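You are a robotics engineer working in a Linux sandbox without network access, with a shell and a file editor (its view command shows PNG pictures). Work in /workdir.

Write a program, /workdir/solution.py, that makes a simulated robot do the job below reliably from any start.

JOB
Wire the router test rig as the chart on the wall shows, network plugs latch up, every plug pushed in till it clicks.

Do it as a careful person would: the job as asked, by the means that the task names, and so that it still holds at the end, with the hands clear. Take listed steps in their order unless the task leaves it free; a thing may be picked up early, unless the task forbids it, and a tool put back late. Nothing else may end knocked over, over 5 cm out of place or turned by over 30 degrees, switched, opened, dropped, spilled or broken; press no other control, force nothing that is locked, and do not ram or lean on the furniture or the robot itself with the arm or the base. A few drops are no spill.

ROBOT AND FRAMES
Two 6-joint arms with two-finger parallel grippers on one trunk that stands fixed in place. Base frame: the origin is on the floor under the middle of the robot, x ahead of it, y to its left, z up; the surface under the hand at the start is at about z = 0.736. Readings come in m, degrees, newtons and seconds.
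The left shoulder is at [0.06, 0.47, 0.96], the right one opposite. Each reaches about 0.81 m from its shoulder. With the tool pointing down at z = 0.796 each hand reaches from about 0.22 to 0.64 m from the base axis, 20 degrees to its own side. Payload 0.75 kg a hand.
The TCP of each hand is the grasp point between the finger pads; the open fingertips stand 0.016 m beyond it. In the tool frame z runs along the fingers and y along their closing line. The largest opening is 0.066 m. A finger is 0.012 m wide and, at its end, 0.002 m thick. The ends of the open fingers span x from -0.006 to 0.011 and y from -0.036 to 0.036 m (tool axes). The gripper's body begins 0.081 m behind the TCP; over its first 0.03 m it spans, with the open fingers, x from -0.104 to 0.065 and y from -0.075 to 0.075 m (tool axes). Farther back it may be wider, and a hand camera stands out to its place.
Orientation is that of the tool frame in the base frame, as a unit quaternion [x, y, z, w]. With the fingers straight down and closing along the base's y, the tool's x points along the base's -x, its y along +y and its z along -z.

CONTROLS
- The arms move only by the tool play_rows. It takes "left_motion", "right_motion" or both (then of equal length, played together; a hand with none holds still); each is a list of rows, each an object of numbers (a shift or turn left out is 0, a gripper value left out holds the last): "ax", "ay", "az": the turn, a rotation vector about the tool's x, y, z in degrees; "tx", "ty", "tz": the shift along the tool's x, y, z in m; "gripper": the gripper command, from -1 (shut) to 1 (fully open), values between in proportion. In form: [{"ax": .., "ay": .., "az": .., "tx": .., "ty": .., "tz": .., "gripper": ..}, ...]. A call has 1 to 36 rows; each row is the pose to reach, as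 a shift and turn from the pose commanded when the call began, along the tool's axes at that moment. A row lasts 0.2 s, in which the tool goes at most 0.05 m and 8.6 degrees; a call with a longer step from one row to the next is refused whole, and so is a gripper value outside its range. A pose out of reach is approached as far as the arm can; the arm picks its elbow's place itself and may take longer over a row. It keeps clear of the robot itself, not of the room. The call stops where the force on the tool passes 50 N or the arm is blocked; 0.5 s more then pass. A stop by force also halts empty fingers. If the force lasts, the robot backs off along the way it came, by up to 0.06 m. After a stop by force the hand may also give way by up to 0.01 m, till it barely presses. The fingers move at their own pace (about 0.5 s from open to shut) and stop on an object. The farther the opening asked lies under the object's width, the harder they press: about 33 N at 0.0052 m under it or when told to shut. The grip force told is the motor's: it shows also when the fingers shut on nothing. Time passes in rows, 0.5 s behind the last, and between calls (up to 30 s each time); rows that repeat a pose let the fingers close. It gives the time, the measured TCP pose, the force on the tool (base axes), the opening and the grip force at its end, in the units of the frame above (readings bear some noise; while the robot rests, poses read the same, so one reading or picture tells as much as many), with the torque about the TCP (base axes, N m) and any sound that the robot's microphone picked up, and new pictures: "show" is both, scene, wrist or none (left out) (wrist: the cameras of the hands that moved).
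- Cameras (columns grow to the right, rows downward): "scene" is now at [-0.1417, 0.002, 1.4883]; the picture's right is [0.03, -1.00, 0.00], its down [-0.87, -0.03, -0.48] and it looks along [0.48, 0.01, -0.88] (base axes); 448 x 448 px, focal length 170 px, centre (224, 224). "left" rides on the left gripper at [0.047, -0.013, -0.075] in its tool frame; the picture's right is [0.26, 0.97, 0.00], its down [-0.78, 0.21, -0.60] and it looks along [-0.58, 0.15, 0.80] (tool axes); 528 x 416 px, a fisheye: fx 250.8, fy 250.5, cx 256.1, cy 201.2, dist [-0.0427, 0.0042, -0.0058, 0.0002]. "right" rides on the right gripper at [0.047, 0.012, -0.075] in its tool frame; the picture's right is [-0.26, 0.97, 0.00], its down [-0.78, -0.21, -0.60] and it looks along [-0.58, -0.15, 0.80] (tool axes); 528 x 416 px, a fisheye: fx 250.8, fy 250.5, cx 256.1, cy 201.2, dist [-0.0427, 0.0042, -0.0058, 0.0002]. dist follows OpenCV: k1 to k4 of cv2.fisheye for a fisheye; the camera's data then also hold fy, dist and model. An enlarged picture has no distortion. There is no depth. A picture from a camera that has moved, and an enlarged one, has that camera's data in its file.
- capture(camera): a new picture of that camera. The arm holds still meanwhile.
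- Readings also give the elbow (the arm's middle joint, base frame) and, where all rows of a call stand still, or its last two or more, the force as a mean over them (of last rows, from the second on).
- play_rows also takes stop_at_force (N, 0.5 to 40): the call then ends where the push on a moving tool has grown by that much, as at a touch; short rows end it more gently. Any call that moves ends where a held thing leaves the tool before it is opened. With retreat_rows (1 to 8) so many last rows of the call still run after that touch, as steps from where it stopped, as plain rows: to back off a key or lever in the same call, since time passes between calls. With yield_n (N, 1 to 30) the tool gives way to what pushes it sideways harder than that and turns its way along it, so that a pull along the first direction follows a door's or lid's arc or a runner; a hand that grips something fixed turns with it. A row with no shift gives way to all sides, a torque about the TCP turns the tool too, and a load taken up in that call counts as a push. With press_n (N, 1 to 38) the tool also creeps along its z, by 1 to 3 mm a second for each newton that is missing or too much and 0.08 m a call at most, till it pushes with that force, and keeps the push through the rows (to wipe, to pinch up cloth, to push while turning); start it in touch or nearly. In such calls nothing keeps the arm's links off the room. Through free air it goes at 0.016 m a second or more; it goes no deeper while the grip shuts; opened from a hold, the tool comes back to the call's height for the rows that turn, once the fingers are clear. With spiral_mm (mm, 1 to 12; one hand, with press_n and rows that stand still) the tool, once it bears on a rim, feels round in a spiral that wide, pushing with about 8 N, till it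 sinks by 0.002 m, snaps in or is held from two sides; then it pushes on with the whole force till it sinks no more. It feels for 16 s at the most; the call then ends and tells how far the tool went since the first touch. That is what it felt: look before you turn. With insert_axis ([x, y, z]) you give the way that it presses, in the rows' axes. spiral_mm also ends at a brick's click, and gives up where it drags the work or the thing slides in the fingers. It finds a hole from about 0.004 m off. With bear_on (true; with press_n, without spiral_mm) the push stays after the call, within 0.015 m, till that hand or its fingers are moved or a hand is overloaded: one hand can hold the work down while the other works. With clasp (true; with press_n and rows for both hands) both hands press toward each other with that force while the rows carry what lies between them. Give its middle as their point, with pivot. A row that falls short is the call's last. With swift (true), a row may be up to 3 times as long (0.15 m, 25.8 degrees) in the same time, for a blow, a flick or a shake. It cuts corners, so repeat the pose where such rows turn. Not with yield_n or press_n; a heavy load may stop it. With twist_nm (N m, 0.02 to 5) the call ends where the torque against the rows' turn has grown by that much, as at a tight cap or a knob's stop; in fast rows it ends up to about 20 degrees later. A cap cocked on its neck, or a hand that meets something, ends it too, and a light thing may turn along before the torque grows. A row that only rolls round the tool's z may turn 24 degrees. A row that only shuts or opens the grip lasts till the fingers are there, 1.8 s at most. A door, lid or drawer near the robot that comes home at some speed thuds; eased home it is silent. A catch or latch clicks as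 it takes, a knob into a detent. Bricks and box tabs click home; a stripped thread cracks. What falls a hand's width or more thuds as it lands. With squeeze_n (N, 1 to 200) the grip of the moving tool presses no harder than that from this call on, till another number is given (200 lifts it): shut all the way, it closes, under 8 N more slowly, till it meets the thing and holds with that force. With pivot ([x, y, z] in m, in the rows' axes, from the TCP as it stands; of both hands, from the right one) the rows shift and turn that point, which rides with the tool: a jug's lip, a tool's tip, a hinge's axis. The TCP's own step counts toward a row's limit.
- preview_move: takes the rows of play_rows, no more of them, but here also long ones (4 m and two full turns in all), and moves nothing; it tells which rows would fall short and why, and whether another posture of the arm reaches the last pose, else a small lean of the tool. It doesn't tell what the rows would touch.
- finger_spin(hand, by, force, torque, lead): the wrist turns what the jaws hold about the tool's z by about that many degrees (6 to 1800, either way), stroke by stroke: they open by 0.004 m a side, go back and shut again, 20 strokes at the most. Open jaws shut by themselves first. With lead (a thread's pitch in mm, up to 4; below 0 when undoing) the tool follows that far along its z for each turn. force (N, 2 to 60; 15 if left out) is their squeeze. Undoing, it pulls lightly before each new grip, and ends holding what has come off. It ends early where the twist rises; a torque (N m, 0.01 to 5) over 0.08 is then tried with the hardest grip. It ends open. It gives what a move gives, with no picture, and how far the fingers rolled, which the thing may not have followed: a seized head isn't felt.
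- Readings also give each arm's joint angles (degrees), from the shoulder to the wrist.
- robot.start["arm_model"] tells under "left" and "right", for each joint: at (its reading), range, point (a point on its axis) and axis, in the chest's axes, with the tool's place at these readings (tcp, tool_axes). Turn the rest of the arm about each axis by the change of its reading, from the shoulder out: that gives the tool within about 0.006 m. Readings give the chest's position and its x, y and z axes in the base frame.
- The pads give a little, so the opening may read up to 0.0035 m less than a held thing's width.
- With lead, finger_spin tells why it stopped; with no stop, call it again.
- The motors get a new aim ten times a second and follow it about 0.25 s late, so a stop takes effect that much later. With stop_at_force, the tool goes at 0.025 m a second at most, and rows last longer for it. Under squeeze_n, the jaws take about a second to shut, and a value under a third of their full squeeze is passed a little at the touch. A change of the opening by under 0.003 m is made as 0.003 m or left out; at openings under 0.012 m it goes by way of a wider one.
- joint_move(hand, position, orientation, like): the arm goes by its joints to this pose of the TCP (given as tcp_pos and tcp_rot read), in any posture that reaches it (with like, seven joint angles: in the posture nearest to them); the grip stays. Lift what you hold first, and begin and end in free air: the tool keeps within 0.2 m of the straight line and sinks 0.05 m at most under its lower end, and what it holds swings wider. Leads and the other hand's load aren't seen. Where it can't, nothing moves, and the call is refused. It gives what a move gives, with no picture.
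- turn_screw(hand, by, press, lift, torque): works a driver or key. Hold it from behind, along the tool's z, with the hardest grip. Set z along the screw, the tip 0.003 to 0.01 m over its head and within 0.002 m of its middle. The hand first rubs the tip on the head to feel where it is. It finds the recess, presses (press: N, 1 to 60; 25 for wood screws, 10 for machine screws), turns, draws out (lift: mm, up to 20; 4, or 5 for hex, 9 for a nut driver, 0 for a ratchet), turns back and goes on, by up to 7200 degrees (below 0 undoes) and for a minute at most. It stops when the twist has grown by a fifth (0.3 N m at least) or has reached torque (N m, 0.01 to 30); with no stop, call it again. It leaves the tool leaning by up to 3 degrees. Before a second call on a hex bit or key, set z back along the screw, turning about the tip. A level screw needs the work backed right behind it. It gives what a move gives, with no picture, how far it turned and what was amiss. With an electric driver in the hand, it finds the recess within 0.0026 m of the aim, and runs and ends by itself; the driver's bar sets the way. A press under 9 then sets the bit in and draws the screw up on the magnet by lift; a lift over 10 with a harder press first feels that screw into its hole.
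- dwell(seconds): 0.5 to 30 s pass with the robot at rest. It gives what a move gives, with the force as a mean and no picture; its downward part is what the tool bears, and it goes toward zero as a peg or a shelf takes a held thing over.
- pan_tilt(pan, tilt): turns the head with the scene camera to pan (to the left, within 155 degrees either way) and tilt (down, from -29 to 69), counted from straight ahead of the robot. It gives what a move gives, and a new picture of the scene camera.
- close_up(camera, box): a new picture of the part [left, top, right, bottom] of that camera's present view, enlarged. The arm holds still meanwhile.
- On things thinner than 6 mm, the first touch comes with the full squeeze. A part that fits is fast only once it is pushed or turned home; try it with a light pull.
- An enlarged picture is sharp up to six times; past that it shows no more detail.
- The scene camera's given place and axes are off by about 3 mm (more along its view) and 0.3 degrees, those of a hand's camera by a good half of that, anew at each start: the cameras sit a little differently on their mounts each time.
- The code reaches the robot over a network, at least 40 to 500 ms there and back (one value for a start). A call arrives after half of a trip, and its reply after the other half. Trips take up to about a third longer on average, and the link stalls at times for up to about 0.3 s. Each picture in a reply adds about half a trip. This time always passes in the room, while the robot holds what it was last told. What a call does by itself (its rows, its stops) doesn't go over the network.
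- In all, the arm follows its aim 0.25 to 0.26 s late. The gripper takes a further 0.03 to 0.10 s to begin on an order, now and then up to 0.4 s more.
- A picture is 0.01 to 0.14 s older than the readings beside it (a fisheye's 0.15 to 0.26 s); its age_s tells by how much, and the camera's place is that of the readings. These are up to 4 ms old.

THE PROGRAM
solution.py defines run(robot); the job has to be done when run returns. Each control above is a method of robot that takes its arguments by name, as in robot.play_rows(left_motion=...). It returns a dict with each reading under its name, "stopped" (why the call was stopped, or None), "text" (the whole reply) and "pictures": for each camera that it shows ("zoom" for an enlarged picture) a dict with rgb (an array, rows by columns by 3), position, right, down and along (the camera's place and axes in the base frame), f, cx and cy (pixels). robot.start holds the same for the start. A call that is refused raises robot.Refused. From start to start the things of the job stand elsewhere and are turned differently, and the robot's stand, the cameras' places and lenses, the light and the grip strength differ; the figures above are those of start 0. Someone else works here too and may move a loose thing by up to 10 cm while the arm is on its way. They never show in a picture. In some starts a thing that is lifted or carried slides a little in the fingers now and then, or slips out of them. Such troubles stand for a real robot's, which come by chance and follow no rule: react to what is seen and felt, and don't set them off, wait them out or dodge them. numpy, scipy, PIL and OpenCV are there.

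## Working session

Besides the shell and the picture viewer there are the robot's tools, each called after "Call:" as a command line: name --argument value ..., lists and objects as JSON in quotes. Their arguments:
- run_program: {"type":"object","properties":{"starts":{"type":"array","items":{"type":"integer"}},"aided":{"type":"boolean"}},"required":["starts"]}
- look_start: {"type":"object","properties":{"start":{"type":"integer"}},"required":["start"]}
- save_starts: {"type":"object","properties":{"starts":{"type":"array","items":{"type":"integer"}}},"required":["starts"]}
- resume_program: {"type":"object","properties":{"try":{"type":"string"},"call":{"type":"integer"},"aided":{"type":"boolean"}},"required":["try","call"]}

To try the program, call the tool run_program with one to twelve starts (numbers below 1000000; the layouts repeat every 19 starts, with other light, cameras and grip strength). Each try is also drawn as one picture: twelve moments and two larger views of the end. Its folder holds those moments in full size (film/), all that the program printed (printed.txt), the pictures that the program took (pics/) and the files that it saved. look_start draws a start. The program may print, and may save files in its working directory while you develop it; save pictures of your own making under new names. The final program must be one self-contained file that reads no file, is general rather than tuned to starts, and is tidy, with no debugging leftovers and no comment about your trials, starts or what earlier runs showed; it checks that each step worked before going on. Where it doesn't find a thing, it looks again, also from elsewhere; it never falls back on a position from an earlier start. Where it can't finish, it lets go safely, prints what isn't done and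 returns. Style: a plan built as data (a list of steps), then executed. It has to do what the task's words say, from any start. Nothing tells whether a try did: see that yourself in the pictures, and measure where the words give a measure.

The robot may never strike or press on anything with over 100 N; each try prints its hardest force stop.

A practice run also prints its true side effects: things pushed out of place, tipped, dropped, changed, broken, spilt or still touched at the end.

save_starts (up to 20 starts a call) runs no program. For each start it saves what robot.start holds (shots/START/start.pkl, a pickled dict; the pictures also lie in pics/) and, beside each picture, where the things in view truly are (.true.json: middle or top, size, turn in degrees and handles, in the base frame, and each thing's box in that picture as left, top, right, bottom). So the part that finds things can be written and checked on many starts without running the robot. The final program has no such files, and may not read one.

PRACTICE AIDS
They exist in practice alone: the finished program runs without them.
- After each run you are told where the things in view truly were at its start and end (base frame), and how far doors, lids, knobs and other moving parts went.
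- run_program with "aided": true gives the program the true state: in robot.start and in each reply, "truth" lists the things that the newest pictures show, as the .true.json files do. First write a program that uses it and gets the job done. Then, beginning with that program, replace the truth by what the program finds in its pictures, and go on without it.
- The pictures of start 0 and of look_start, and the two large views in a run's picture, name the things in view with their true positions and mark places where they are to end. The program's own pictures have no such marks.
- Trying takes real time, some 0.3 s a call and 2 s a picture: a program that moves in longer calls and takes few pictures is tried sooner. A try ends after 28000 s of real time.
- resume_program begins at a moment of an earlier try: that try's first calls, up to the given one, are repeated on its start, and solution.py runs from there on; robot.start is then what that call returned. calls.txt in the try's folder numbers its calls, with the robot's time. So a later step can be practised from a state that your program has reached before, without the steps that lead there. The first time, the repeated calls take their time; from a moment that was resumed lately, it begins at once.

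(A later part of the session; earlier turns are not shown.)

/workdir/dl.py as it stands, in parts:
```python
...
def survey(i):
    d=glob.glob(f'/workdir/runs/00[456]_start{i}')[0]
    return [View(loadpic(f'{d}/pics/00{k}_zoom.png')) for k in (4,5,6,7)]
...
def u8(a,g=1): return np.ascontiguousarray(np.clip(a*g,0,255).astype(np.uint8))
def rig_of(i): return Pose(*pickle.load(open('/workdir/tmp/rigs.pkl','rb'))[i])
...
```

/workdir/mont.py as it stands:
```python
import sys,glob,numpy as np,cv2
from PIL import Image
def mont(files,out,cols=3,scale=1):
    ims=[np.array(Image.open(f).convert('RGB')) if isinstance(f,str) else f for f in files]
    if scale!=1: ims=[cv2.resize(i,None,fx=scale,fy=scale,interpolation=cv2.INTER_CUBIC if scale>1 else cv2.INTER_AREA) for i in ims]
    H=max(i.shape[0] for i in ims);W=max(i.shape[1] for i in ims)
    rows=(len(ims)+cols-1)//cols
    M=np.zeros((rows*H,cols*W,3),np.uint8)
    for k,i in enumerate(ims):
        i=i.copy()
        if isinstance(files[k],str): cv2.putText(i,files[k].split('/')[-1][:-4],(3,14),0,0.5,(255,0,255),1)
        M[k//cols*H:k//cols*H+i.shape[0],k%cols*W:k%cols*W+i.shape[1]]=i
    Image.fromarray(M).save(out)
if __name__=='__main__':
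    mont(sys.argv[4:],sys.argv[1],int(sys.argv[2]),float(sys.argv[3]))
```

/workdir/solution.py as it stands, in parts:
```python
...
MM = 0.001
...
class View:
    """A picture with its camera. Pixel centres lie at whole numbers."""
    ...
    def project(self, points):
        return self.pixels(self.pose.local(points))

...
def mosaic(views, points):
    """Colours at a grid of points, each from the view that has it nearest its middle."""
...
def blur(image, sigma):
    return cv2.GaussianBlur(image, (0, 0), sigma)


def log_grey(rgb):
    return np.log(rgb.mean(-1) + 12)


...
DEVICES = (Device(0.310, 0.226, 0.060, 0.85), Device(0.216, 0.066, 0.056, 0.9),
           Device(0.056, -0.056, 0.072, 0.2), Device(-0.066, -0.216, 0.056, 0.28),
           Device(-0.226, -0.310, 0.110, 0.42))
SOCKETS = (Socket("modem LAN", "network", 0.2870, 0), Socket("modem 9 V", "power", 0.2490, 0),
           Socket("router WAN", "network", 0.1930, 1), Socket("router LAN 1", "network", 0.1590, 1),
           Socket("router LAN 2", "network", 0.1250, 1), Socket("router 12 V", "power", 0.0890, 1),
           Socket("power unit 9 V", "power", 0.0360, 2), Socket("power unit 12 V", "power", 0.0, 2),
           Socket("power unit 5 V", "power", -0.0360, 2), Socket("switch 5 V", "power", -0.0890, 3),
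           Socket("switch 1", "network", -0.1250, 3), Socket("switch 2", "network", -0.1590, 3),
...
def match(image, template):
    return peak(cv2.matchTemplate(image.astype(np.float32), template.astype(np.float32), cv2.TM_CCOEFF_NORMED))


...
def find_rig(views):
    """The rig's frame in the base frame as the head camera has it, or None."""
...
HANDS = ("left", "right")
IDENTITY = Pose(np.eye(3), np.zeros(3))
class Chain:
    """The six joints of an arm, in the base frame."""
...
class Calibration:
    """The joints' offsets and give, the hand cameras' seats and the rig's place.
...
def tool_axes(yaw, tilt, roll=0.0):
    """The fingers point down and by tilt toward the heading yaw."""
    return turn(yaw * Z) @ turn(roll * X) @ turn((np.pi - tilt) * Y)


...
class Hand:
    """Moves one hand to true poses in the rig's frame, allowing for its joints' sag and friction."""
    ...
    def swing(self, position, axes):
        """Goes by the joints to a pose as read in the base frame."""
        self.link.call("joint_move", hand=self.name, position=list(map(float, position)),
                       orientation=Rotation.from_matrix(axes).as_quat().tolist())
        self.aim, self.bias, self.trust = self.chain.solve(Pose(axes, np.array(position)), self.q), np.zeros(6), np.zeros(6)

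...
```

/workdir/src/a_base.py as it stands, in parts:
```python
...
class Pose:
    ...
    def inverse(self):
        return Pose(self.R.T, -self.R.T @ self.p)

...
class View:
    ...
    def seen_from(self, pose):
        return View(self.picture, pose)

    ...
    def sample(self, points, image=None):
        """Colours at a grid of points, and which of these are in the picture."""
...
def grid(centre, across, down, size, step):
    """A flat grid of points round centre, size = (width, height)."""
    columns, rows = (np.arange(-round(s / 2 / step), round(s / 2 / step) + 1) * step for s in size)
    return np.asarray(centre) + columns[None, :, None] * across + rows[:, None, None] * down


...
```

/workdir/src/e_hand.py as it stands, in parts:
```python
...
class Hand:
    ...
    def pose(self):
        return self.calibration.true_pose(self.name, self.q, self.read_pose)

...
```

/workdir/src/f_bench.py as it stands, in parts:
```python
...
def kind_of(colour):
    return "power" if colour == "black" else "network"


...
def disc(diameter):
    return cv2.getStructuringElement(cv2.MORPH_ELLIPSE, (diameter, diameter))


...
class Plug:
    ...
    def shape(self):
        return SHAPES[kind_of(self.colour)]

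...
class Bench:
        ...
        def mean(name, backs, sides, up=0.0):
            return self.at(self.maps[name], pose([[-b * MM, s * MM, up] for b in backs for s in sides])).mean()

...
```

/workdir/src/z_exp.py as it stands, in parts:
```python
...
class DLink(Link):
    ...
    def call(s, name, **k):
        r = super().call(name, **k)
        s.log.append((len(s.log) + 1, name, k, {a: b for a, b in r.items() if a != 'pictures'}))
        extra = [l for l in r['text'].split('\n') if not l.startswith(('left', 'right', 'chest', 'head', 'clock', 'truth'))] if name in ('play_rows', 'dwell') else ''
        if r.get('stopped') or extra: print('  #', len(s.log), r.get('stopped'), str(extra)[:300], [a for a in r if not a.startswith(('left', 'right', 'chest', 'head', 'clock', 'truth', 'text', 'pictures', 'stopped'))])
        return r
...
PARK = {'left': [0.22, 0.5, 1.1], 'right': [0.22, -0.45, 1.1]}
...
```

```bash
cd /workdir; cat src/e_hand.py src/f_bench.py
```

```text
# ---------------------------------------------------------------- moving a hand

FULL_OPENING = 66 * MM


def tool_axes(yaw, tilt, roll=0.0):
    """The fingers point down and by tilt toward the heading yaw."""
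    return turn(yaw * Z) @ turn(roll * X) @ turn((np.pi - tilt) * Y)


def between(a, b, share):
    return Pose(turn(share * rotvec(b.R @ a.R.T)) @ a.R, a.p + share * (b.p - a.p))


class Link:
    """The robot with its latest readings."""

    def __init__(self, robot):
        self.robot, self.readings = robot, robot.start

    def call(self, control, **arguments):
        reply = getattr(self.robot, control)(**arguments)
        if "clock" in reply:
            self.readings = reply
        return reply


class Hand:
    """Moves one hand to true poses in the rig's frame, allowing for its joints' sag and friction."""
    GIVE = np.radians([0.85, 0.41, 0.28, 0.1, 0.05, 0.0])

    def __init__(self, link, name, calibration):
        self.link, self.name, self.calibration = link, name, calibration
        self.chain, self.side = calibration.chains[name], 1 if name == "left" else -1
        self.aim, self.bias, self.trust = self.q, np.zeros(6), np.zeros(6)

    def reading(self, key):
        return np.array(self.link.readings[f"{self.name}_{key}"])

    @property
    def read_pose(self):
        return Pose(Rotation.from_quat(self.reading("tcp_rot")).as_matrix(), self.reading("tcp_pos"))

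    @property
    def q(self):
        coarse = np.radians(self.reading("joint angles"))[JOINTS]
        fine = self.chain.solve(self.read_pose, coarse) if abs(coarse[4]) > 0.1 else None
        return coarse if fine is None else fine

    @property
    def pose(self):
        return self.calibration.true_pose(self.name, self.q, self.read_pose)

    @property
    def gap(self):
        return float(self.reading("finger_gap"))

    @property
    def force(self):
        return self.reading("wrist_force") @ self.calibration.rig.R

    def joints_for(self, pose, near):
        """The joints' readings at which the tool truly has this pose, or None."""
        errors = self.calibration.joint_errors(self.name, near)
        true = self.chain.solve(self.calibration.rig @ pose, near + errors)
        return None if true is None else true - self.calibration.joint_errors(self.name, true - errors)

    def lead(self, q, way, force=None):
        """How far the motors' aim has to be ahead of joints that move this way and push so hard."""
        weight = self.chain.weights(q[None])[0]
        sag = np.array([0, 0.71 - 0.245 * weight[1], -0.45, -0.18, -0.1, 0.05])
        friction = np.array([0.23, 0.25 + 0.055 * weight[1], 0.3, 0, 0, 0])
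        lead = np.radians(sag + friction * way) + self.bias
        if force is not None:
            _, tool, axes, points = (part[0] for part in self.chain.spread(q[None]))
            lead = lead + self.GIVE * (np.cross(axes, tool - points) @ (self.calibration.rig.R @ force))
        return lead

    def play(self, aims, opening=None, **options):
        """Plays rows of motor aims."""
        start, rows = self.chain.forward(self.aim), []
        for aim in aims:
            step = start.inverse() @ self.chain.forward(aim)
            row = dict(zip(("tx", "ty", "tz", "ax", "ay", "az"), np.r_[step.p, np.degrees(rotvec(step.R))].tolist()))
            rows.append(row if opening is None else {**row, "gripper": 2 * opening / FULL_OPENING - 1})
        reply = self.link.call("play_rows", **{f"{self.name}_motion": rows}, **options)
        self.aim = aims[-1]
        if reply["stopped"]:
            self.aim, self.trust = self.q + self.lead(self.q, 0), np.zeros(6)
        return reply

    def follow(self, path, force=None, free=True, **options):
        """Leads the joints along a path of readings. In free air the lead is learnt on the way."""
        start = self.q
        moves = np.diff([start, *path], axis=0)
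        ways = np.sign(moves) * (np.abs(moves) * len(path) > 0.0005)
        aims = [q + self.lead(q, way, force) for q, way in zip(path, ways)]
        easing = np.linspace(self.aim, aims[0], int(np.abs(aims[0] - self.aim)[:3].max() / 0.04) + 2)[1:-1]
        reply = self.play([*easing, *aims, aims[-1]], **options)
        if free and not reply["stopped"]:
            slid = (self.q - start) * ways[-1] > 0.001
            slid[3:] = True
            self.trust = self.trust / (1 + np.abs(self.q - start).max() / 0.1)
            self.bias += slid * (path[-1] - self.q) / (1.2 + self.trust)
            self.trust = np.minimum(self.trust + slid, 2.0)
        return reply

    def line(self, pose, step=30 * MM, **options):
        """Goes straight to a pose."""
        start, path = self.pose, [self.q]
        count = int(np.ceil(max(np.linalg.norm(pose.p - start.p) / step,
                                np.linalg.norm(rotvec(pose.R @ start.R.T)) / 0.09, 1e-9)))
        for share in np.arange(1, count + 1) / count:
            path.append(self.joints_for(between(start, pose, share), path[-1]))
        return self.follow(path[1:], **options)

    def settle(self, pose, within, tries=4):
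        for _ in range(tries):
            self.line(pose)
            if np.linalg.norm(self.pose.p - pose.p) < within:
                break

    def grip(self, opening):
        return self.play([self.aim] * 4, opening)

    def swing(self, position, axes):
        """Goes by the joints to a pose as read in the base frame."""
        self.link.call("joint_move", hand=self.name, position=list(map(float, position)),
                       orientation=Rotation.from_matrix(axes).as_quat().tolist())
        self.aim, self.bias, self.trust = self.chain.solve(Pose(axes, np.array(position)), self.q), np.zeros(6), np.zeros(6)

    def look(self, at=None, half_width=None):
        """A picture of the hand's camera, placed in the rig's frame; enlarged round a point if given."""
        whole = self.link.call("capture", camera=self.name)["pictures"][self.name]
        view = self.calibration.true_view(self.name, self.q, whole)
        if at is None:
            return view
        size = np.array(view.rgb.shape[1::-1])
        half = int(np.clip(half_width / np.linalg.norm(view.pose.p - at) * view.focal[0], 45, 150))
        middle = np.clip(view.project(at), half, size - half).astype(int)
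        box = [*(middle - half).tolist(), *(middle + half).tolist()]
        zoom = self.link.call("close_up", camera=self.name, box=box)["pictures"]["zoom"]
        return self.calibration.true_view(self.name, self.q, zoom)


# ---------------------------------------------------------------- the leads on the bench

COLOURS = ("blue", "green", "yellow", "black")


def kind_of(colour):
    return "power" if colour == "black" else "network"


def yaw_of(pose):
    return np.arctan2(pose.R[1, 0], pose.R[0, 0])


def ramp(values, low, high):
    return np.clip((values - low) / (high - low), 0, 1).astype(np.float32)


def disc(diameter):
    return cv2.getStructuringElement(cv2.MORPH_ELLIPSE, (diameter, diameter))


def within_devices(points, margin=0.0):
    return ((points[..., 0] > -margin) & (points[..., 1] < DEVICES[0].left + margin)
            & (points[..., 1] > DEVICES[-1].right - margin))


@dataclass(eq=False)
class Plug:
    colour: str
    pose: Pose
    score: float = 1.0
    socket: Socket = None

    @property
    def shape(self):
        return SHAPES[kind_of(self.colour)]

    @property
    def middle(self):
        return self.pose(-self.shape.length / 2 * X)

    @property
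    def collar(self):
        return self.pose(-self.shape.length * X)


class Bench:
    """Maps of what lies on the bench, from the head camera's views, in cells of a millimetre."""
    LEVEL = 4 * MM

    def __init__(self, views):
        self.views = views
        self.points = grid([-0.14, 0.03, self.LEVEL], -Y, -X, (0.96, 0.42), MM)
        self.rgb, seen = mosaic(views, self.points)
        logs = np.log(blur(self.rgb, 0.6) + 8)
        red, green, blue = np.moveaxis(logs, -1, 0)
        middle = seen & (np.abs(self.points[..., :2] - [-0.09, 0.0]) < [0.07, 0.3]).all(-1)
        off = logs - np.median(logs[middle], 0)
        hue = np.linalg.norm(off - off.mean(-1, keepdims=True), axis=-1)
        wood = seen & (hue < 0.17) & (np.abs(off.mean(-1)) < 0.55) & ~within_devices(self.points)
        weight = cv2.erode(wood.astype(np.float32), disc(5))
        ground = (blur(logs * weight[..., None], 10) + 1e-3 * np.median(logs[middle], 0)) / (blur(weight, 10) + 1e-3)[..., None]
        over = logs - ground
        self.hidden = cv2.morphologyEx((~wood).astype(np.uint8), cv2.MORPH_OPEN, disc(31)) > 0
        self.maps = {"blue": ramp(blue - np.maximum(red, green), 0.1, 0.35),
                     "green": ramp(green - np.maximum(red, blue), 0.1, 0.35),
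                     "yellow": ramp(over[..., :2].min(-1) - 0.6 * over[..., 2], 0.07, 0.25) * (over[..., 0] > -0.15)}
        coloured = np.maximum(self.maps["blue"], self.maps["green"])
        self.maps["black"] = ramp(ground.max(-1) - logs.max(-1), 0.35, 0.9) * (1 - coloured) * ~self.hidden
        self.maps["grey"] = ramp(over[..., 2] - over[..., 0], 0.15, 0.4) * ramp(over[..., 2], 0.0, 0.25) * (1 - coloured)

    def cells(self, points):
        """Where points at any height show in the maps: column and row."""
        eye = self.views[0].pose.p
        flat = eye + (points - eye) * ((self.LEVEL - eye[2]) / (points[..., 2:] - eye[2]))
        return ((self.points[0, 0] - flat)[..., 1::-1] / MM).astype(np.float32)

    def at(self, image, points):
        cells = self.cells(np.asarray(points))
        return ndimage.map_coordinates(image, [cells[..., 1], cells[..., 0]], order=1, mode="nearest")

    def likeness(self, colour, pose):
        """How much the maps show a plug of this colour at this pose, up to 1."""
        shape = SHAPES[kind_of(colour)]

        def mean(name, backs, sides, up=0.0):
            return self.at(self.maps[name], pose([[-b * MM, s * MM, up] for b in backs for s in sides])).mean()

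        top = shape.height / 3
        if colour == "black":
            body = mean(colour, range(12, 32, 3), (-3.5, 0, 3.5))
            ends = mean(colour, range(34, 50, 3), (0,)) - mean(colour, (-6, -3, 0), (0,))
            ends -= mean(colour, (2, 5), (-5.5, 5.5)) + 0.5 * mean(colour, (40, 44), (-7, 7))
        else:
            body = mean(colour, range(23, 36, 3), (-4, 0, 4), top)
            ends = mean("grey", (2, 5, 8), (-3, 0, 3), top) - mean(colour, (2, 5, 8), (-3, 0, 3), top)
        beside = min(mean(colour, range(14, 32, 4), (side * (shape.width / 2 / MM + 5),)) for side in (-1, 1))
        return 0.55 * body + 0.45 * ends - 0.4 * beside

    def candidates(self, colour, count):
        """Rough poses of plug-sized patches of a colour."""
        shape, small = SHAPES[kind_of(colour)], cv2.resize(self.maps[colour], None, fx=0.5, fy=0.5, interpolation=cv2.INTER_AREA)
        kernel_points = grid(np.zeros(3), -Y, -X, (0.048, 0.048), 2 * MM)
        yaws, responses = np.arange(0, np.pi, np.pi / 18), []
        for yaw in yaws:
            along, across = np.abs(kernel_points @ heading(yaw)), np.abs(kernel_points @ heading(yaw + np.pi / 2))
            body = ramp(along, 13 * MM, 11 * MM) * ramp(across, shape.width / 2 + MM, shape.width / 2 - MM)
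            beside = (along < 12 * MM) * (np.abs(across - shape.width / 2 - 4 * MM) < 2 * MM)
            responses.append(cv2.filter2D(small, -1, body / body.sum() - 0.35 * beside / beside.sum()))
        best, places = np.max(responses, 0), self.points[1::2, 1::2] + [0.5 * MM, 0.5 * MM, 0]
        best = best[:places.shape[0], :places.shape[1]] * ~within_devices(places, -8 * MM)
        for _ in range(count):
            row, column = np.unravel_index(np.argmax(best), best.shape)
            if best[row, column] < 0.35:
                return
            yaw = yaws[np.argmax([response[row, column] for response in responses])]
            yield places[row, column] * [1, 1, 0] + shape.height / 2 * Z, yaw
            off = places - places[row, column]
            best[(np.abs(off @ heading(yaw)) < 16 * MM) & (np.abs(off @ heading(yaw + np.pi / 2)) < 7 * MM)] = 0

    def loose_plugs(self, colour, count, seated):
        """The likeliest plugs of a colour, besides those that sit in sockets."""
        shape, found = SHAPES[kind_of(colour)], []
        for place, yaw in self.candidates(colour, count + len(seated) + 4):
            view = min(self.views, key=lambda v: np.abs(v.project(place) - np.array(v.rgb.shape[1::-1]) / 2).max())
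            fits = []
            for way in (yaw, yaw + np.pi):
                rough = Pose(turn(way * Z), place + (shape.head + 13 * MM) * heading(way))
                pose, share = find_plug(view, shape, rough, [5 * MM, 2.4 * MM, 0, 0, 0, 0.14],
                                        np.array([8 * MM, 5 * MM, 0.5 * MM, 0.01, 0.02, 0.2]))
                fits.append(Plug(colour, pose, 0.65 * self.likeness(colour, pose) + 0.35 * share))
            found.append(max(fits, key=lambda plug: plug.score))
        plugs = []
        for plug in sorted(found, key=lambda plug: -plug.score):
            near = [np.linalg.norm(self.cells(plug.middle) - self.cells(other.middle)) for other in plugs + seated]
            if plug.score > 0.4 and min(near, default=99) > 10:
                plugs.append(plug)
        return plugs[:count]
```

```bash
cd /workdir; cat src/z_exp.py tmp/e.py dl.py vp.py
```

```text
import pickle, json
np.set_printoptions(precision=4, suppress=True, linewidth=200)
def fmt(T): return f'{(T.p*1000).round(1)} {Rotation.from_matrix(T.R).as_euler("ZYX",degrees=True).round(1)}'
class DLink(Link):
    def __init__(s, robot): super().__init__(robot); s.log = []; s.pics = []
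    def call(s, name, **k):
        r = super().call(name, **k)
        s.log.append((len(s.log) + 1, name, k, {a: b for a, b in r.items() if a != 'pictures'}))
        extra = [l for l in r['text'].split('\n') if not l.startswith(('left', 'right', 'chest', 'head', 'clock', 'truth'))] if name in ('play_rows', 'dwell') else ''
        if r.get('stopped') or extra: print('  #', len(s.log), r.get('stopped'), str(extra)[:300], [a for a in r if not a.startswith(('left', 'right', 'chest', 'head', 'clock', 'truth', 'text', 'pictures', 'stopped'))])
        return r
    def keep(s, tag, h, v): s.pics.append((tag, h.name, v.picture, (v.pose.R, v.pose.p), (h.pose.R, h.pose.p), h.gap)); return v
    def save(s): pickle.dump(s.log, open('log.pkl', 'wb')); pickle.dump(s.pics, open('pics.pkl', 'wb'))
PARK = {'left': [0.22, 0.5, 1.1], 'right': [0.22, -0.45, 1.1]}
def setup(robot, names):
    L = DLink(robot); chains = {h: Chain(robot.start['arm_model'][h], np.array(robot.start['chest position'])) for h in HANDS}
    C = Calibration(chains, IDENTITY); H = {h: Hand(L, h, C) for h in HANDS}
    for h in HANDS: H[h].swing(PARK[h], tool_axes(0, 0))
    scene = View(L.call('pan_tilt', pan=5, tilt=52)['pictures']['scene']); V = []
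    for y in (0.3, 0.07, -0.15):
        c = scene.project(np.array([0.42, y, 0.75])); w = 224 * scene.focal[0] / 1100
        V.append(View(L.call('close_up', camera='scene', box=[int(c[0] - w), int(c[1] - w), int(c[0] + w), int(c[1] + w)])['pictures']['zoom']))
    C.first_rig = rig = find_rig(V); M = rig_marks([v.seen_from(rig.inverse() @ v.pose) for v in V])
    for n in names:
        h = H[n]
        for x, y, z, yaw, tilt in [(-.13, .2, .12, -10, 25), (-.12, .07, .11, -25, 20), (-.13, .08, .09, 25, 35), (-.11, .25, .08, -35, 15), (-.08, .2, .05, 0, 25), (-.07, .12, .05, 0, 25), (-.07, .06, .05, 0, 25), (-.13, .15, .06, 10, 10)]:
            h.line(Pose(tool_axes(np.radians(yaw * h.side), np.radians(tilt)), np.array([x, y * h.side, z])))
            v = L.keep('cal', h, h.look()); v2, S = fit_view(v, agreeing_sightings(v, M)); v2, S = fit_view(v, sight_marks(v2, M, 5 * MM))
            if len(S) >= 4: C.add(n, h.q, v.picture, S); e = C.refit()
        print(n, 'cal', round(e * 250, 2))
        h.line(h.pose.shifted(0.08 * Z))
        if n != names[-1]: h.swing(PARK[n], tool_axes(0, 0))
    return L, C, H, M
def truth_plugs(robot, C):
    th = robot.start['truth']; th = th['things'] if isinstance(th, dict) else th; out = []
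    for t in th:
        if 'plug' in t['name']:
            kind = 'power' if 'power' in t['name'] else 'network'; sh = SHAPES[kind]; R = turn((np.radians(t['yaw'] + 90) - rotvec(C.rig.R)[2]) * Z)
            out.append((kind, Pose(R, C.rig.local(np.array(t['centre'])) * [1, 1, 0] + R @ [sh.length / 2, 0, sh.height / 2])))
    return out
def hider(h):
    tool, gap, side = h.pose, h.gap, -h.side
    return lambda pts: (side * tool.local(pts)[:, 1] > gap / 2 - 0.002) & (tool.local(pts)[:, 0] < 0.012)
def pick(L, h, kind, T, tilt=25):
    sh = SHAPES[kind]
    def grasp(T, z): return Pose(tool_axes(np.arctan2(T.R[1, 0], T.R[0, 0]), np.radians(tilt)), T(-sh.grip * X) * [1, 1, 0] + z * Z)
    h.line(grasp(T, 0.08), opening=0.032); h.line(grasp(T, 0.042))
    v = L.keep('hover', h, h.look(T(-0.02 * X), 0.04)); T, s = find_plug(v, sh, T, [.007, .007, 0, 0, 0, .14], np.array([.01, .01, .001, .03, .03, .2])); print('hover', fmt(T), round(s, 2))
    h.line(grasp(T, 0.028)); h.line(grasp(T, 0.018), step=0.004, opening=0.027); print('low', fmt(h.pose), 'want', fmt(grasp(T, 0.018)), h.force)
    h.grip(0); v = L.keep('shut', h, h.look(T(-0.02 * X), 0.03))
    T, s = find_plug(v, sh, T, [.003, .004, 0, 0, 0, .07], np.array([.01, .01, .001, .03, .03, .2]), hider(h)); held = h.pose.inverse() @ T; print('shut', fmt(T), round(s, 2), h.gap)
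    h.line(h.pose.shifted(0.03 * Z))
    return refit(L, h, sh, held, 'lift')
def refit(L, h, sh, held, tag):
    T = h.pose @ held; v = L.keep(tag, h, h.look(T(-0.012 * X), 0.03))
    T, s = find_plug(v, sh, T, [.0012, 0, .0012, 0, .07, 0], np.array([.002, .001, .001, .03, .05, .03]), hider(h)); held = h.pose.inverse() @ T
    print(tag, fmt(T), round(s, 2), 'held', (held.p * 1000).round(1)); h.view = v
    return held
def sight(view, socket, reach=0.004):
    step = 0.15 * MM; size = np.array([17, 13] if socket.kind == 'network' else [10, 10]) * MM
    template = blur(drawn_front(grid(socket.centre, -Y, -Z, size, step), step), 1.2)
    colours, inside = view.sample(grid(socket.centre, -Y, -Z, size + 2 * reach, step))
    score, place = match(log_grey(colours), template)
    return score, -step * np.array([0, *place])
def attempt(L, h, kind, held, sock, mode):
    sh = SHAPES[kind]; inv = held.inverse()
    h.line(Pose(np.eye(3), sock.centre + [-0.02, 0, 0]) @ inv); h.line(Pose(np.eye(3), sock.centre + [-0.018, 0, 0]) @ inv)
    held = refit(L, h, sh, held, 'front'); inv = held.inverse(); sc, d = sight(h.view, sock); print('socket', round(sc, 2), (d * 1000).round(2), np.degrees(h.q).round())
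    mouth = sock.centre + d
    def at(x): return Pose(np.eye(3), mouth + [x, 0, 0]) @ inv
    def rep(tag): T = h.pose @ held; print('   ', tag, fmt(T.shifted(-mouth)), 'F', h.force.round(1), h.reading('ft_torque'), h.gap); return T.p[0]
    for x in (-0.012, -0.008, -0.005, -0.002): h.line(at(x))
    for x in (0.001, 0.003): h.line(at(x), free=False); now = rep(f'x{x}')
    axis = (h.pose.R.T @ X).tolist()
    if mode == 'spiral':
        r = L.call('play_rows', left_motion=[{}] * 5, press_n=32, spiral_mm=3, insert_axis=axis); now = rep('spiral')
    else:
        for F in (10, 20, 30):
            r = L.call('play_rows', left_motion=[{}] * 12, press_n=F, insert_axis=axis); now = rep(f'press{F}')
    L.keep('pushed', h, h.look((h.pose @ held)(-0.012 * X), 0.03))
    refit(L, h, sh, held, 'refit')
    L.call('dwell', seconds=0.5); rep('dwell')
    h.grip(0.022); rep('open'); h.aim = h.q + h.lead(h.q, 0)
def run(robot):
    L, C, H, M = setup(robot, ['left']); h = H['left']; P = truth_plugs(robot, C)
    try:
        for k, s, mode in ((1, 2, 'spiral'), (7, 5, 'spiral'), (2, 4, 'press'), (8, 6, 'press')):
            kind, T = P[k]; held = pick(L, h, kind, T, 20)
            attempt(L, h, kind, held, SOCKETS[s], mode)
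            h.line(h.pose.shifted(np.array([-0.01, 0, 0.03]))); L.keep('left', h, h.look(SOCKETS[s].centre - 0.015 * X, 0.04)); h.line(h.pose.shifted(0.03 * Z))
    finally: L.save()
import glob,json,pickle,sys,time
from PIL import Image
from mont import mont
for _f in sorted(glob.glob('/workdir/src/[a-y]_*.py')): exec(compile(open(_f).read(),_f,'exec'))
np.set_printoptions(precision=4,suppress=True,linewidth=220)
def loadpic(f):
    p={k:(np.array(v) if isinstance(v,list) else v) for k,v in json.load(open(f[:-4]+'.json')).items()}
    p['rgb']=np.array(Image.open(f).convert('RGB')); return p
def survey(i):
    d=glob.glob(f'/workdir/runs/00[456]_start{i}')[0]
    return [View(loadpic(f'{d}/pics/00{k}_zoom.png')) for k in (4,5,6,7)]
def truth0(i): return json.load(open(f'/workdir/shots/{i}/pics/000_scene.true.json'))['things']
def u8(a,g=1): return np.ascontiguousarray(np.clip(a*g,0,255).astype(np.uint8))
def rig_of(i): return Pose(*pickle.load(open('/workdir/tmp/rigs.pkl','rb'))[i])
def bench_views(i):
    rig=rig_of(i); return [v.seen_from(rig.inverse()@v.pose) for v in survey(i)[1:]]
from dl import *
def pics(d): return pickle.load(open(f'runs/{d}/pics.pkl','rb'))
def lab(p,g=1.3):
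    im=u8(p[2]['rgb'][::-1,::-1].astype(float),g); cv2.putText(im,p[0],(5,20),0,0.7,(255,0,255),2); return im
```

```bash
cd /workdir; cat tmp/p1.py tmp/p2.py; python3 mont.py tmp/charts.png 3 1.0 runs/004_start{1,2,3}/pics/004_zoom.png runs/005_start{0,4,5}/pics/004_zoom.png; cat runs/005_start0/pics/004_zoom.json; head -20 runs/005_start0/calls.txt
```

```text
from dl import *
def overlay(B,plugs,paths=()):
    im=u8(B.rgb,1.15)
    for p in plugs:
        a,b=B.cells(p.pose.p),B.cells(p.collar); cv2.arrowedLine(im,tuple(map(int,b)),tuple(map(int,a)),(255,0,255),1,cv2.LINE_AA,tipLength=0.2); cv2.putText(im,f'{p.score:.2f}',(int(a[0])-12,int(a[1])-5),0,0.35,(255,0,0),1)
    for k,p in enumerate(paths): cv2.polylines(im,[np.int32(p*16)],False,[(255,0,0),(0,255,255),(255,255,255)][k%3],1,cv2.LINE_AA,4)
    return im
if __name__=='__main__':
  ims=[]; out={}
  for i in range(19):
    t0=time.time(); B=Bench(bench_views(i)); rig=rig_of(i); allp=[]; msg=''
    for c in COLOURS:
        n=6 if c=='black' else 2; P=B.loose_plugs(c,n+2,[]); allp+=P[:n]
        T=[t for t in truth0(i) if 'plug' in t['name'] and (c if c!='black' else 'power') in t['name']]
        E=[min((np.linalg.norm((rig(p.middle)-t['centre'])[:2])*1000,abs(np.degrees(wrap(yaw_of(rig@p.pose)-np.radians(t['yaw']+90))))) for p in P[:n]) for t in T]
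        msg+=f' | {c[:3]} n={len(P)} min={min(p.score for p in P[:n]):.2f} nxt={P[n].score if len(P)>n else 0:.2f} e={max(e[0] for e in E):.0f},{max(e[1] for e in E):.0f}'
    print(i,msg,round(time.time()-t0,1)); out[i]=[(p.colour,p.pose.R,p.pose.p,p.score) for p in allp]
    if i in (12,15,13,17): ims+=[overlay(B,allp),u8(np.dstack([B.maps['yellow']+B.maps['grey']+0.5*B.maps['black'],B.maps['green']+B.maps['yellow']+B.maps['grey'],B.maps['blue']+B.maps['grey']+0.25*B.hidden]),255)]
  mont(ims,'tmp/a.png',2,1); pickle.dump(out,open('tmp/plugs.pkl','wb'))
from tmp.p1 import *
ims=[]
for i in map(int,sys.argv[1:]):
    B=Bench(bench_views(i)); P=B.loose_plugs('black',8,[]); rig=rig_of(i); im=overlay(B,P)
    for t in truth0(i):
        if t['name']=='power plug':
            c=rig.local(np.array(t['centre'])); c[2]=.0055; print(i,c.round(3),t['yaw'],t['tilt']); cv2.circle(im,tuple(map(int,B.cells(c))),3,(0,255,255),1)
    print([(round(p.score,2),round(B.likeness('black',p.pose),2)) for p in P])
    ims+=[cv2.resize(x[60:340,220:780],None,fx=1.65,fy=1.65) for x in (im,u8(np.dstack([B.maps['black']]*3),255))]
mont(ims,'tmp/a.png',2,1)
{"position": [-0.1343, 0.0065, 1.4967], "right": [0.0879, -0.9961, 0.0], "down": [-0.8071, -0.0712, -0.5861], "along": [0.5839, 0.0515, -0.8102], "f": 620.3, "cx": 193.0, "cy": 458.9, "age_s": 0.014}1 1.8 s joint_move
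2 3.8 s joint_move
3 5.0 s pan_tilt
4 5.2 s close_up
5 5.5 s close_up
6 5.7 s close_up
7 5.9 s close_up
```

View /workdir/tmp/charts.png

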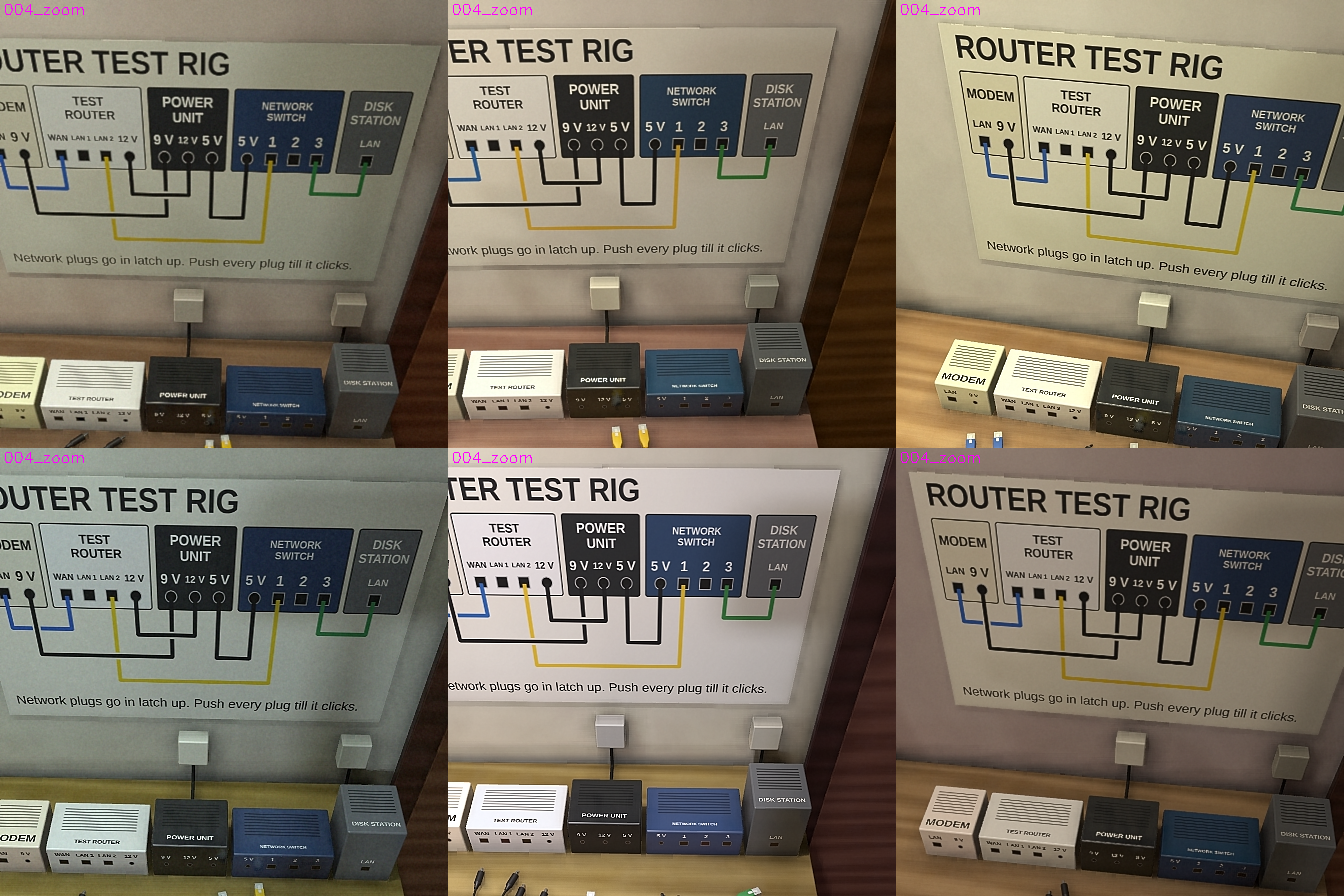

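View /workdir/start0/pics/000_scene.png

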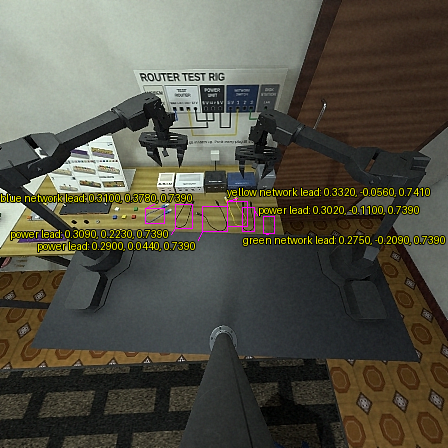

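```bash
cd /workdir; cat > tmp/c1.py <<'E'
from dl import *
ims=[]
for i in range(0,19,2):
    rig=rig_of(i); v=survey(i)[0]; v=v.seen_from(rig.inverse()@v.pose)
    P=grid([0.2,0,0.26],-Y,-Z,(0.9,0.45),0.0015); c,ins=v.sample(P); im=u8(c*ins[...,None]); cv2.putText(im,str(i)+str(v.pose.p.round(3)),(5,20),0,0.6,(255,0,255),1); ims.append(im)
mont(ims,'tmp/a.png',3,0.85)
E
python3 tmp/c1.py
```

```text
(no output)
```

View /workdir/tmp/a.png

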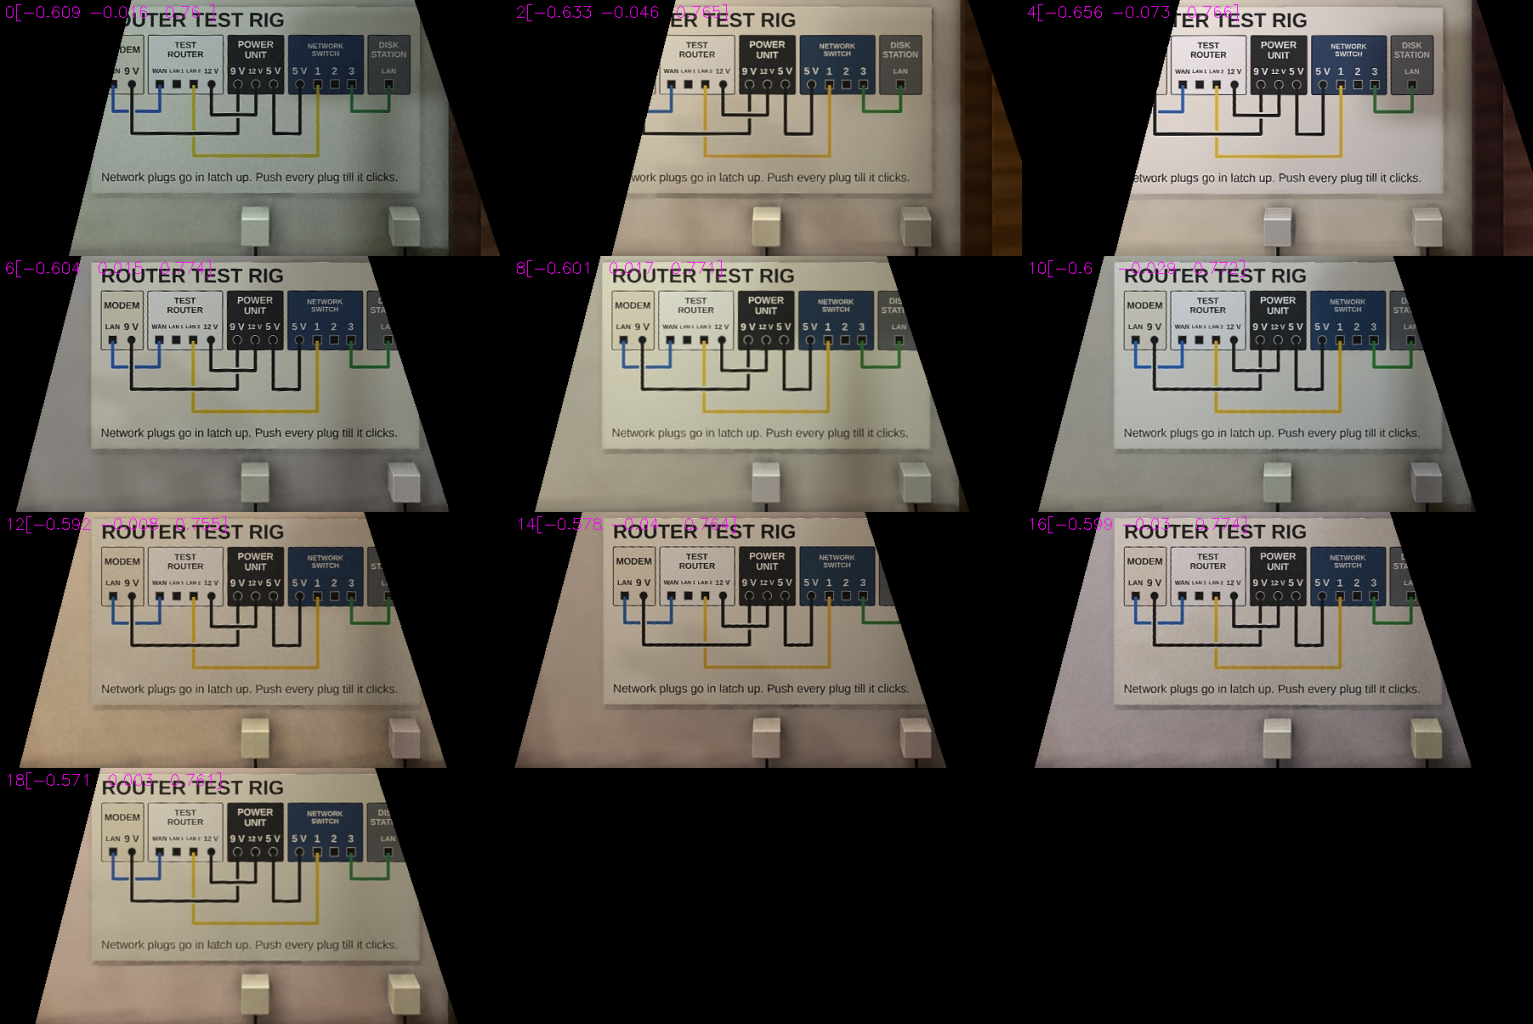

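```bash
cd /workdir; cat > src/g_chart.py <<'E'


# ---------------------------------------------------------------- the chart

WALL = 0.2
CHART_MIDDLE = np.array([WALL, 0.0, 0.27])


@dataclass(frozen=True)
class Connection:
    colour: str
    sockets: tuple

    def __str__(self):
        return f"{self.colour} lead from {self.sockets[0].name} to {self.sockets[1].name}"


def drawn_chart(scale):
    """The lower part of the chart's row of boxes, round the middle of their lower edge."""
    points = grid(np.zeros(3), -Y, -Z, (0.64 * scale, 0.07 * scale), MM) / scale
    image = np.full(points.shape[:2], 0.9, np.float32)
    for device in DEVICES:
        image[(points[..., 1] < device.left) & (points[..., 1] > device.right) & (points[..., 2] > 0)] = device.shade
    for socket in SOCKETS:
        image[np.abs(points[..., 1:] - [socket.y, 20 * MM]).max(-1) < 8 * MM] = 0.15
    return np.log(blur(image, 1.0))


def ink_colour(ink):
    """The name of an ink, from the share of red, green and blue light that it gives back."""
    red, green, blue = np.log(ink + 0.05)
    tints = {"blue": blue - max(red, green), "green": green - max(red, blue), "yellow": min(red, green) - blue}
    colour = max(tints, key=tints.get)
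    return colour if tints[colour] > 0.25 else "black"


def read_chart(views):
    """The connections that the chart shows, or None where it can't be read."""
    rgb, _ = mosaic(views, grid(CHART_MIDDLE, -Y, -Z, (0.9, 0.45), MM))
    (score, place), scale = max(((match(log_grey(rgb), drawn_chart(scale)), scale) for scale in np.arange(0.7, 1.1, 0.007)),
                                key=lambda found: found[0][0])
    if score < 0.6:
        return None
    edge = CHART_MIDDLE - MM * np.array([0, *place])
    rgb, _ = mosaic(views, grid(edge - 0.08 * scale * Z, -Y, -Z, (0.64 * scale, 0.15 * scale), MM))
    light = blur(rgb, 0.6) / (blur(cv2.morphologyEx(blur(rgb, 1.0), cv2.MORPH_CLOSE, disc(15)), 3) + 1)
    inked = cv2.dilate((light.min(-1) < 0.62).astype(np.uint8), disc(5)) > 0
    columns = {socket: round(inked.shape[1] / 2 - socket.y * scale / MM) for socket in SOCKETS}
    guesses = []
    for a, b in itertools.combinations(SOCKETS, 2):
        left, right = columns[a], columns[b]
        for level in range(10, inked.shape[0] - 14):
            strokes = inked[:level, left], inked[level, left:right], inked[:level, right]
            beyond = (inked[level, left - 14:left - 7], inked[level, right + 7:right + 14],
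                      inked[level + 7:level + 14, left], inked[level + 7:level + 14, right])
            if a.kind == b.kind and strokes[1].mean() > 0.7:
                worth = min(s.mean() for s in strokes) - 0.5 * max(s.mean() for s in beyond)
                guesses.append((worth - 0.1 * light[level, left:right].min(-1).mean(), a, b, level))
    connections, taken = [], set()
    for worth, a, b, level in sorted(guesses, key=lambda guess: -guess[0]):
        if worth > 0.55 and not {a, b} & taken:
            taken |= {a, b}
            connections.append(Connection(ink_colour(np.median(light[level, columns[a]:columns[b]], 0)), (a, b)))
    wired = {socket for socket in SOCKETS if inked[2:16, columns[socket]].mean() > 0.7}
    fitting = all(kind_of(c.colour) == c.sockets[0].kind for c in connections)
    return connections if connections and fitting and wired == taken else None
E
cat > tmp/e.py <<'E'
def run(robot):
    L = DLink(robot); chains = {h: Chain(robot.start['arm_model'][h], np.array(robot.start['chest position'])) for h in HANDS}
    C = Calibration(chains, IDENTITY); H = {h: Hand(L, h, C) for h in HANDS}
    for h in HANDS: H[h].swing(PARK[h], tool_axes(0, 0))
    scene = View(L.call('pan_tilt', pan=5, tilt=52)['pictures']['scene'])
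    def zoom(p, w):
        c = scene.project(p); return View(L.call('close_up', camera='scene', box=[int(c[0] - w), int(c[1] - w), int(c[0] + w), int(c[1] + w)])['pictures']['zoom'])
    V = [zoom(np.array([0.42, y, 0.75]), 224 * scene.focal[0] / 1100) for y in (0.3, 0.07, -0.15)]
    rig = find_rig(V)
    W = [zoom(rig(CHART_MIDDLE + y * Y), 50) for y in (0.15, -0.15)]
    B = [zoom(rig(np.array([-0.11, y, 0])), 38) for y in (0.31, 0, -0.31)]
    pickle.dump(((rig.R, rig.p), [v.picture for v in V + W + B]), open('views.pkl', 'wb'))
    r = read_chart([v.seen_from(rig.inverse() @ v.pose) for v in W]); print(r and [(c.colour, SOCKETS.index(c.sockets[0]), SOCKETS.index(c.sockets[1])) for c in r])
E
cat src/[a-y]_*.py src/z_exp.py tmp/e.py > solution.py; python3 tmp/p2.py 6 9 18 2
```

```text
6 [-0.057  0.169  0.006] -79.0 90
6 [-0.047  0.092  0.006] -99.0 90
6 [-0.087  0.068  0.006] -89.0 90
6 [-0.15   0.053  0.006] -55.0 90
[(np.float32(0.92), np.float32(0.89)), (np.float32(0.9), np.float32(0.89)), (np.float32(0.89), np.float32(0.84)), (np.float32(0.84), np.float32(0.76)), (np.float32(0.81), np.float32(0.75)), (np.float32(0.57), np.float32(0.46)), (np.float32(0.52), np.float32(0.31))]
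9 [-0.071  0.164  0.006] -98.0 90
9 [-0.072  0.122  0.006] -99.0 90
9 [-0.075  0.006  0.006] -122.0 85
9 [-0.094  0.03   0.006] -95.0 91
[(np.float32(0.88), np.float32(0.84)), (np.float32(0.87), np.float32(0.82)), (np.float32(0.82), np.float32(0.76)), (np.float32(0.8), np.float32(0.85)), (np.float32(0.76), np.float32(0.73)), (np.float32(0.61), np.float32(0.54))]
18 [-0.064  0.156  0.006] -142.0 90
18 [-0.08   0.099  0.006] -117.0 90
18 [-0.036  0.065  0.006] -140.0 90
18 [-0.043  0.007  0.006] -136.0 90
[(np.float32(0.85), np.float32(0.8)), (np.float32(0.8), np.float32(0.71)), (np.float32(0.79), np.float32(0.73)), (np.float32(0.78), np.float32(0.78)), (np.float32(0.76), np.float32(0.64)), (np.float32(0.58), np.float32(0.58)), (np.float32(0.56), np.float32(0.53)), (np.float32(0.49), np.float32(0.44))]
2 [-0.047  0.263  0.006] -117.0 90
2 [-0.12   0.161  0.006] -149.0 90
2 [-0.147  0.084  0.006] -42.0 90
2 [-0.121  0.016  0.006] -61.0 90
[(np.float32(0.85), np.float32(0.79)), (np.float32(0.83), np.float32(0.75)), (np.float32(0.8), np.float32(0.7)), (np.float32(0.79), np.float32(0.72)), (np.float32(0.75), np.float32(0.68)), (np.float32(0.63), np.float32(0.46)), (np.float32(0.49), np.float32(0.45)), (np.float32(0.48), np.float32(0.45))]
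```

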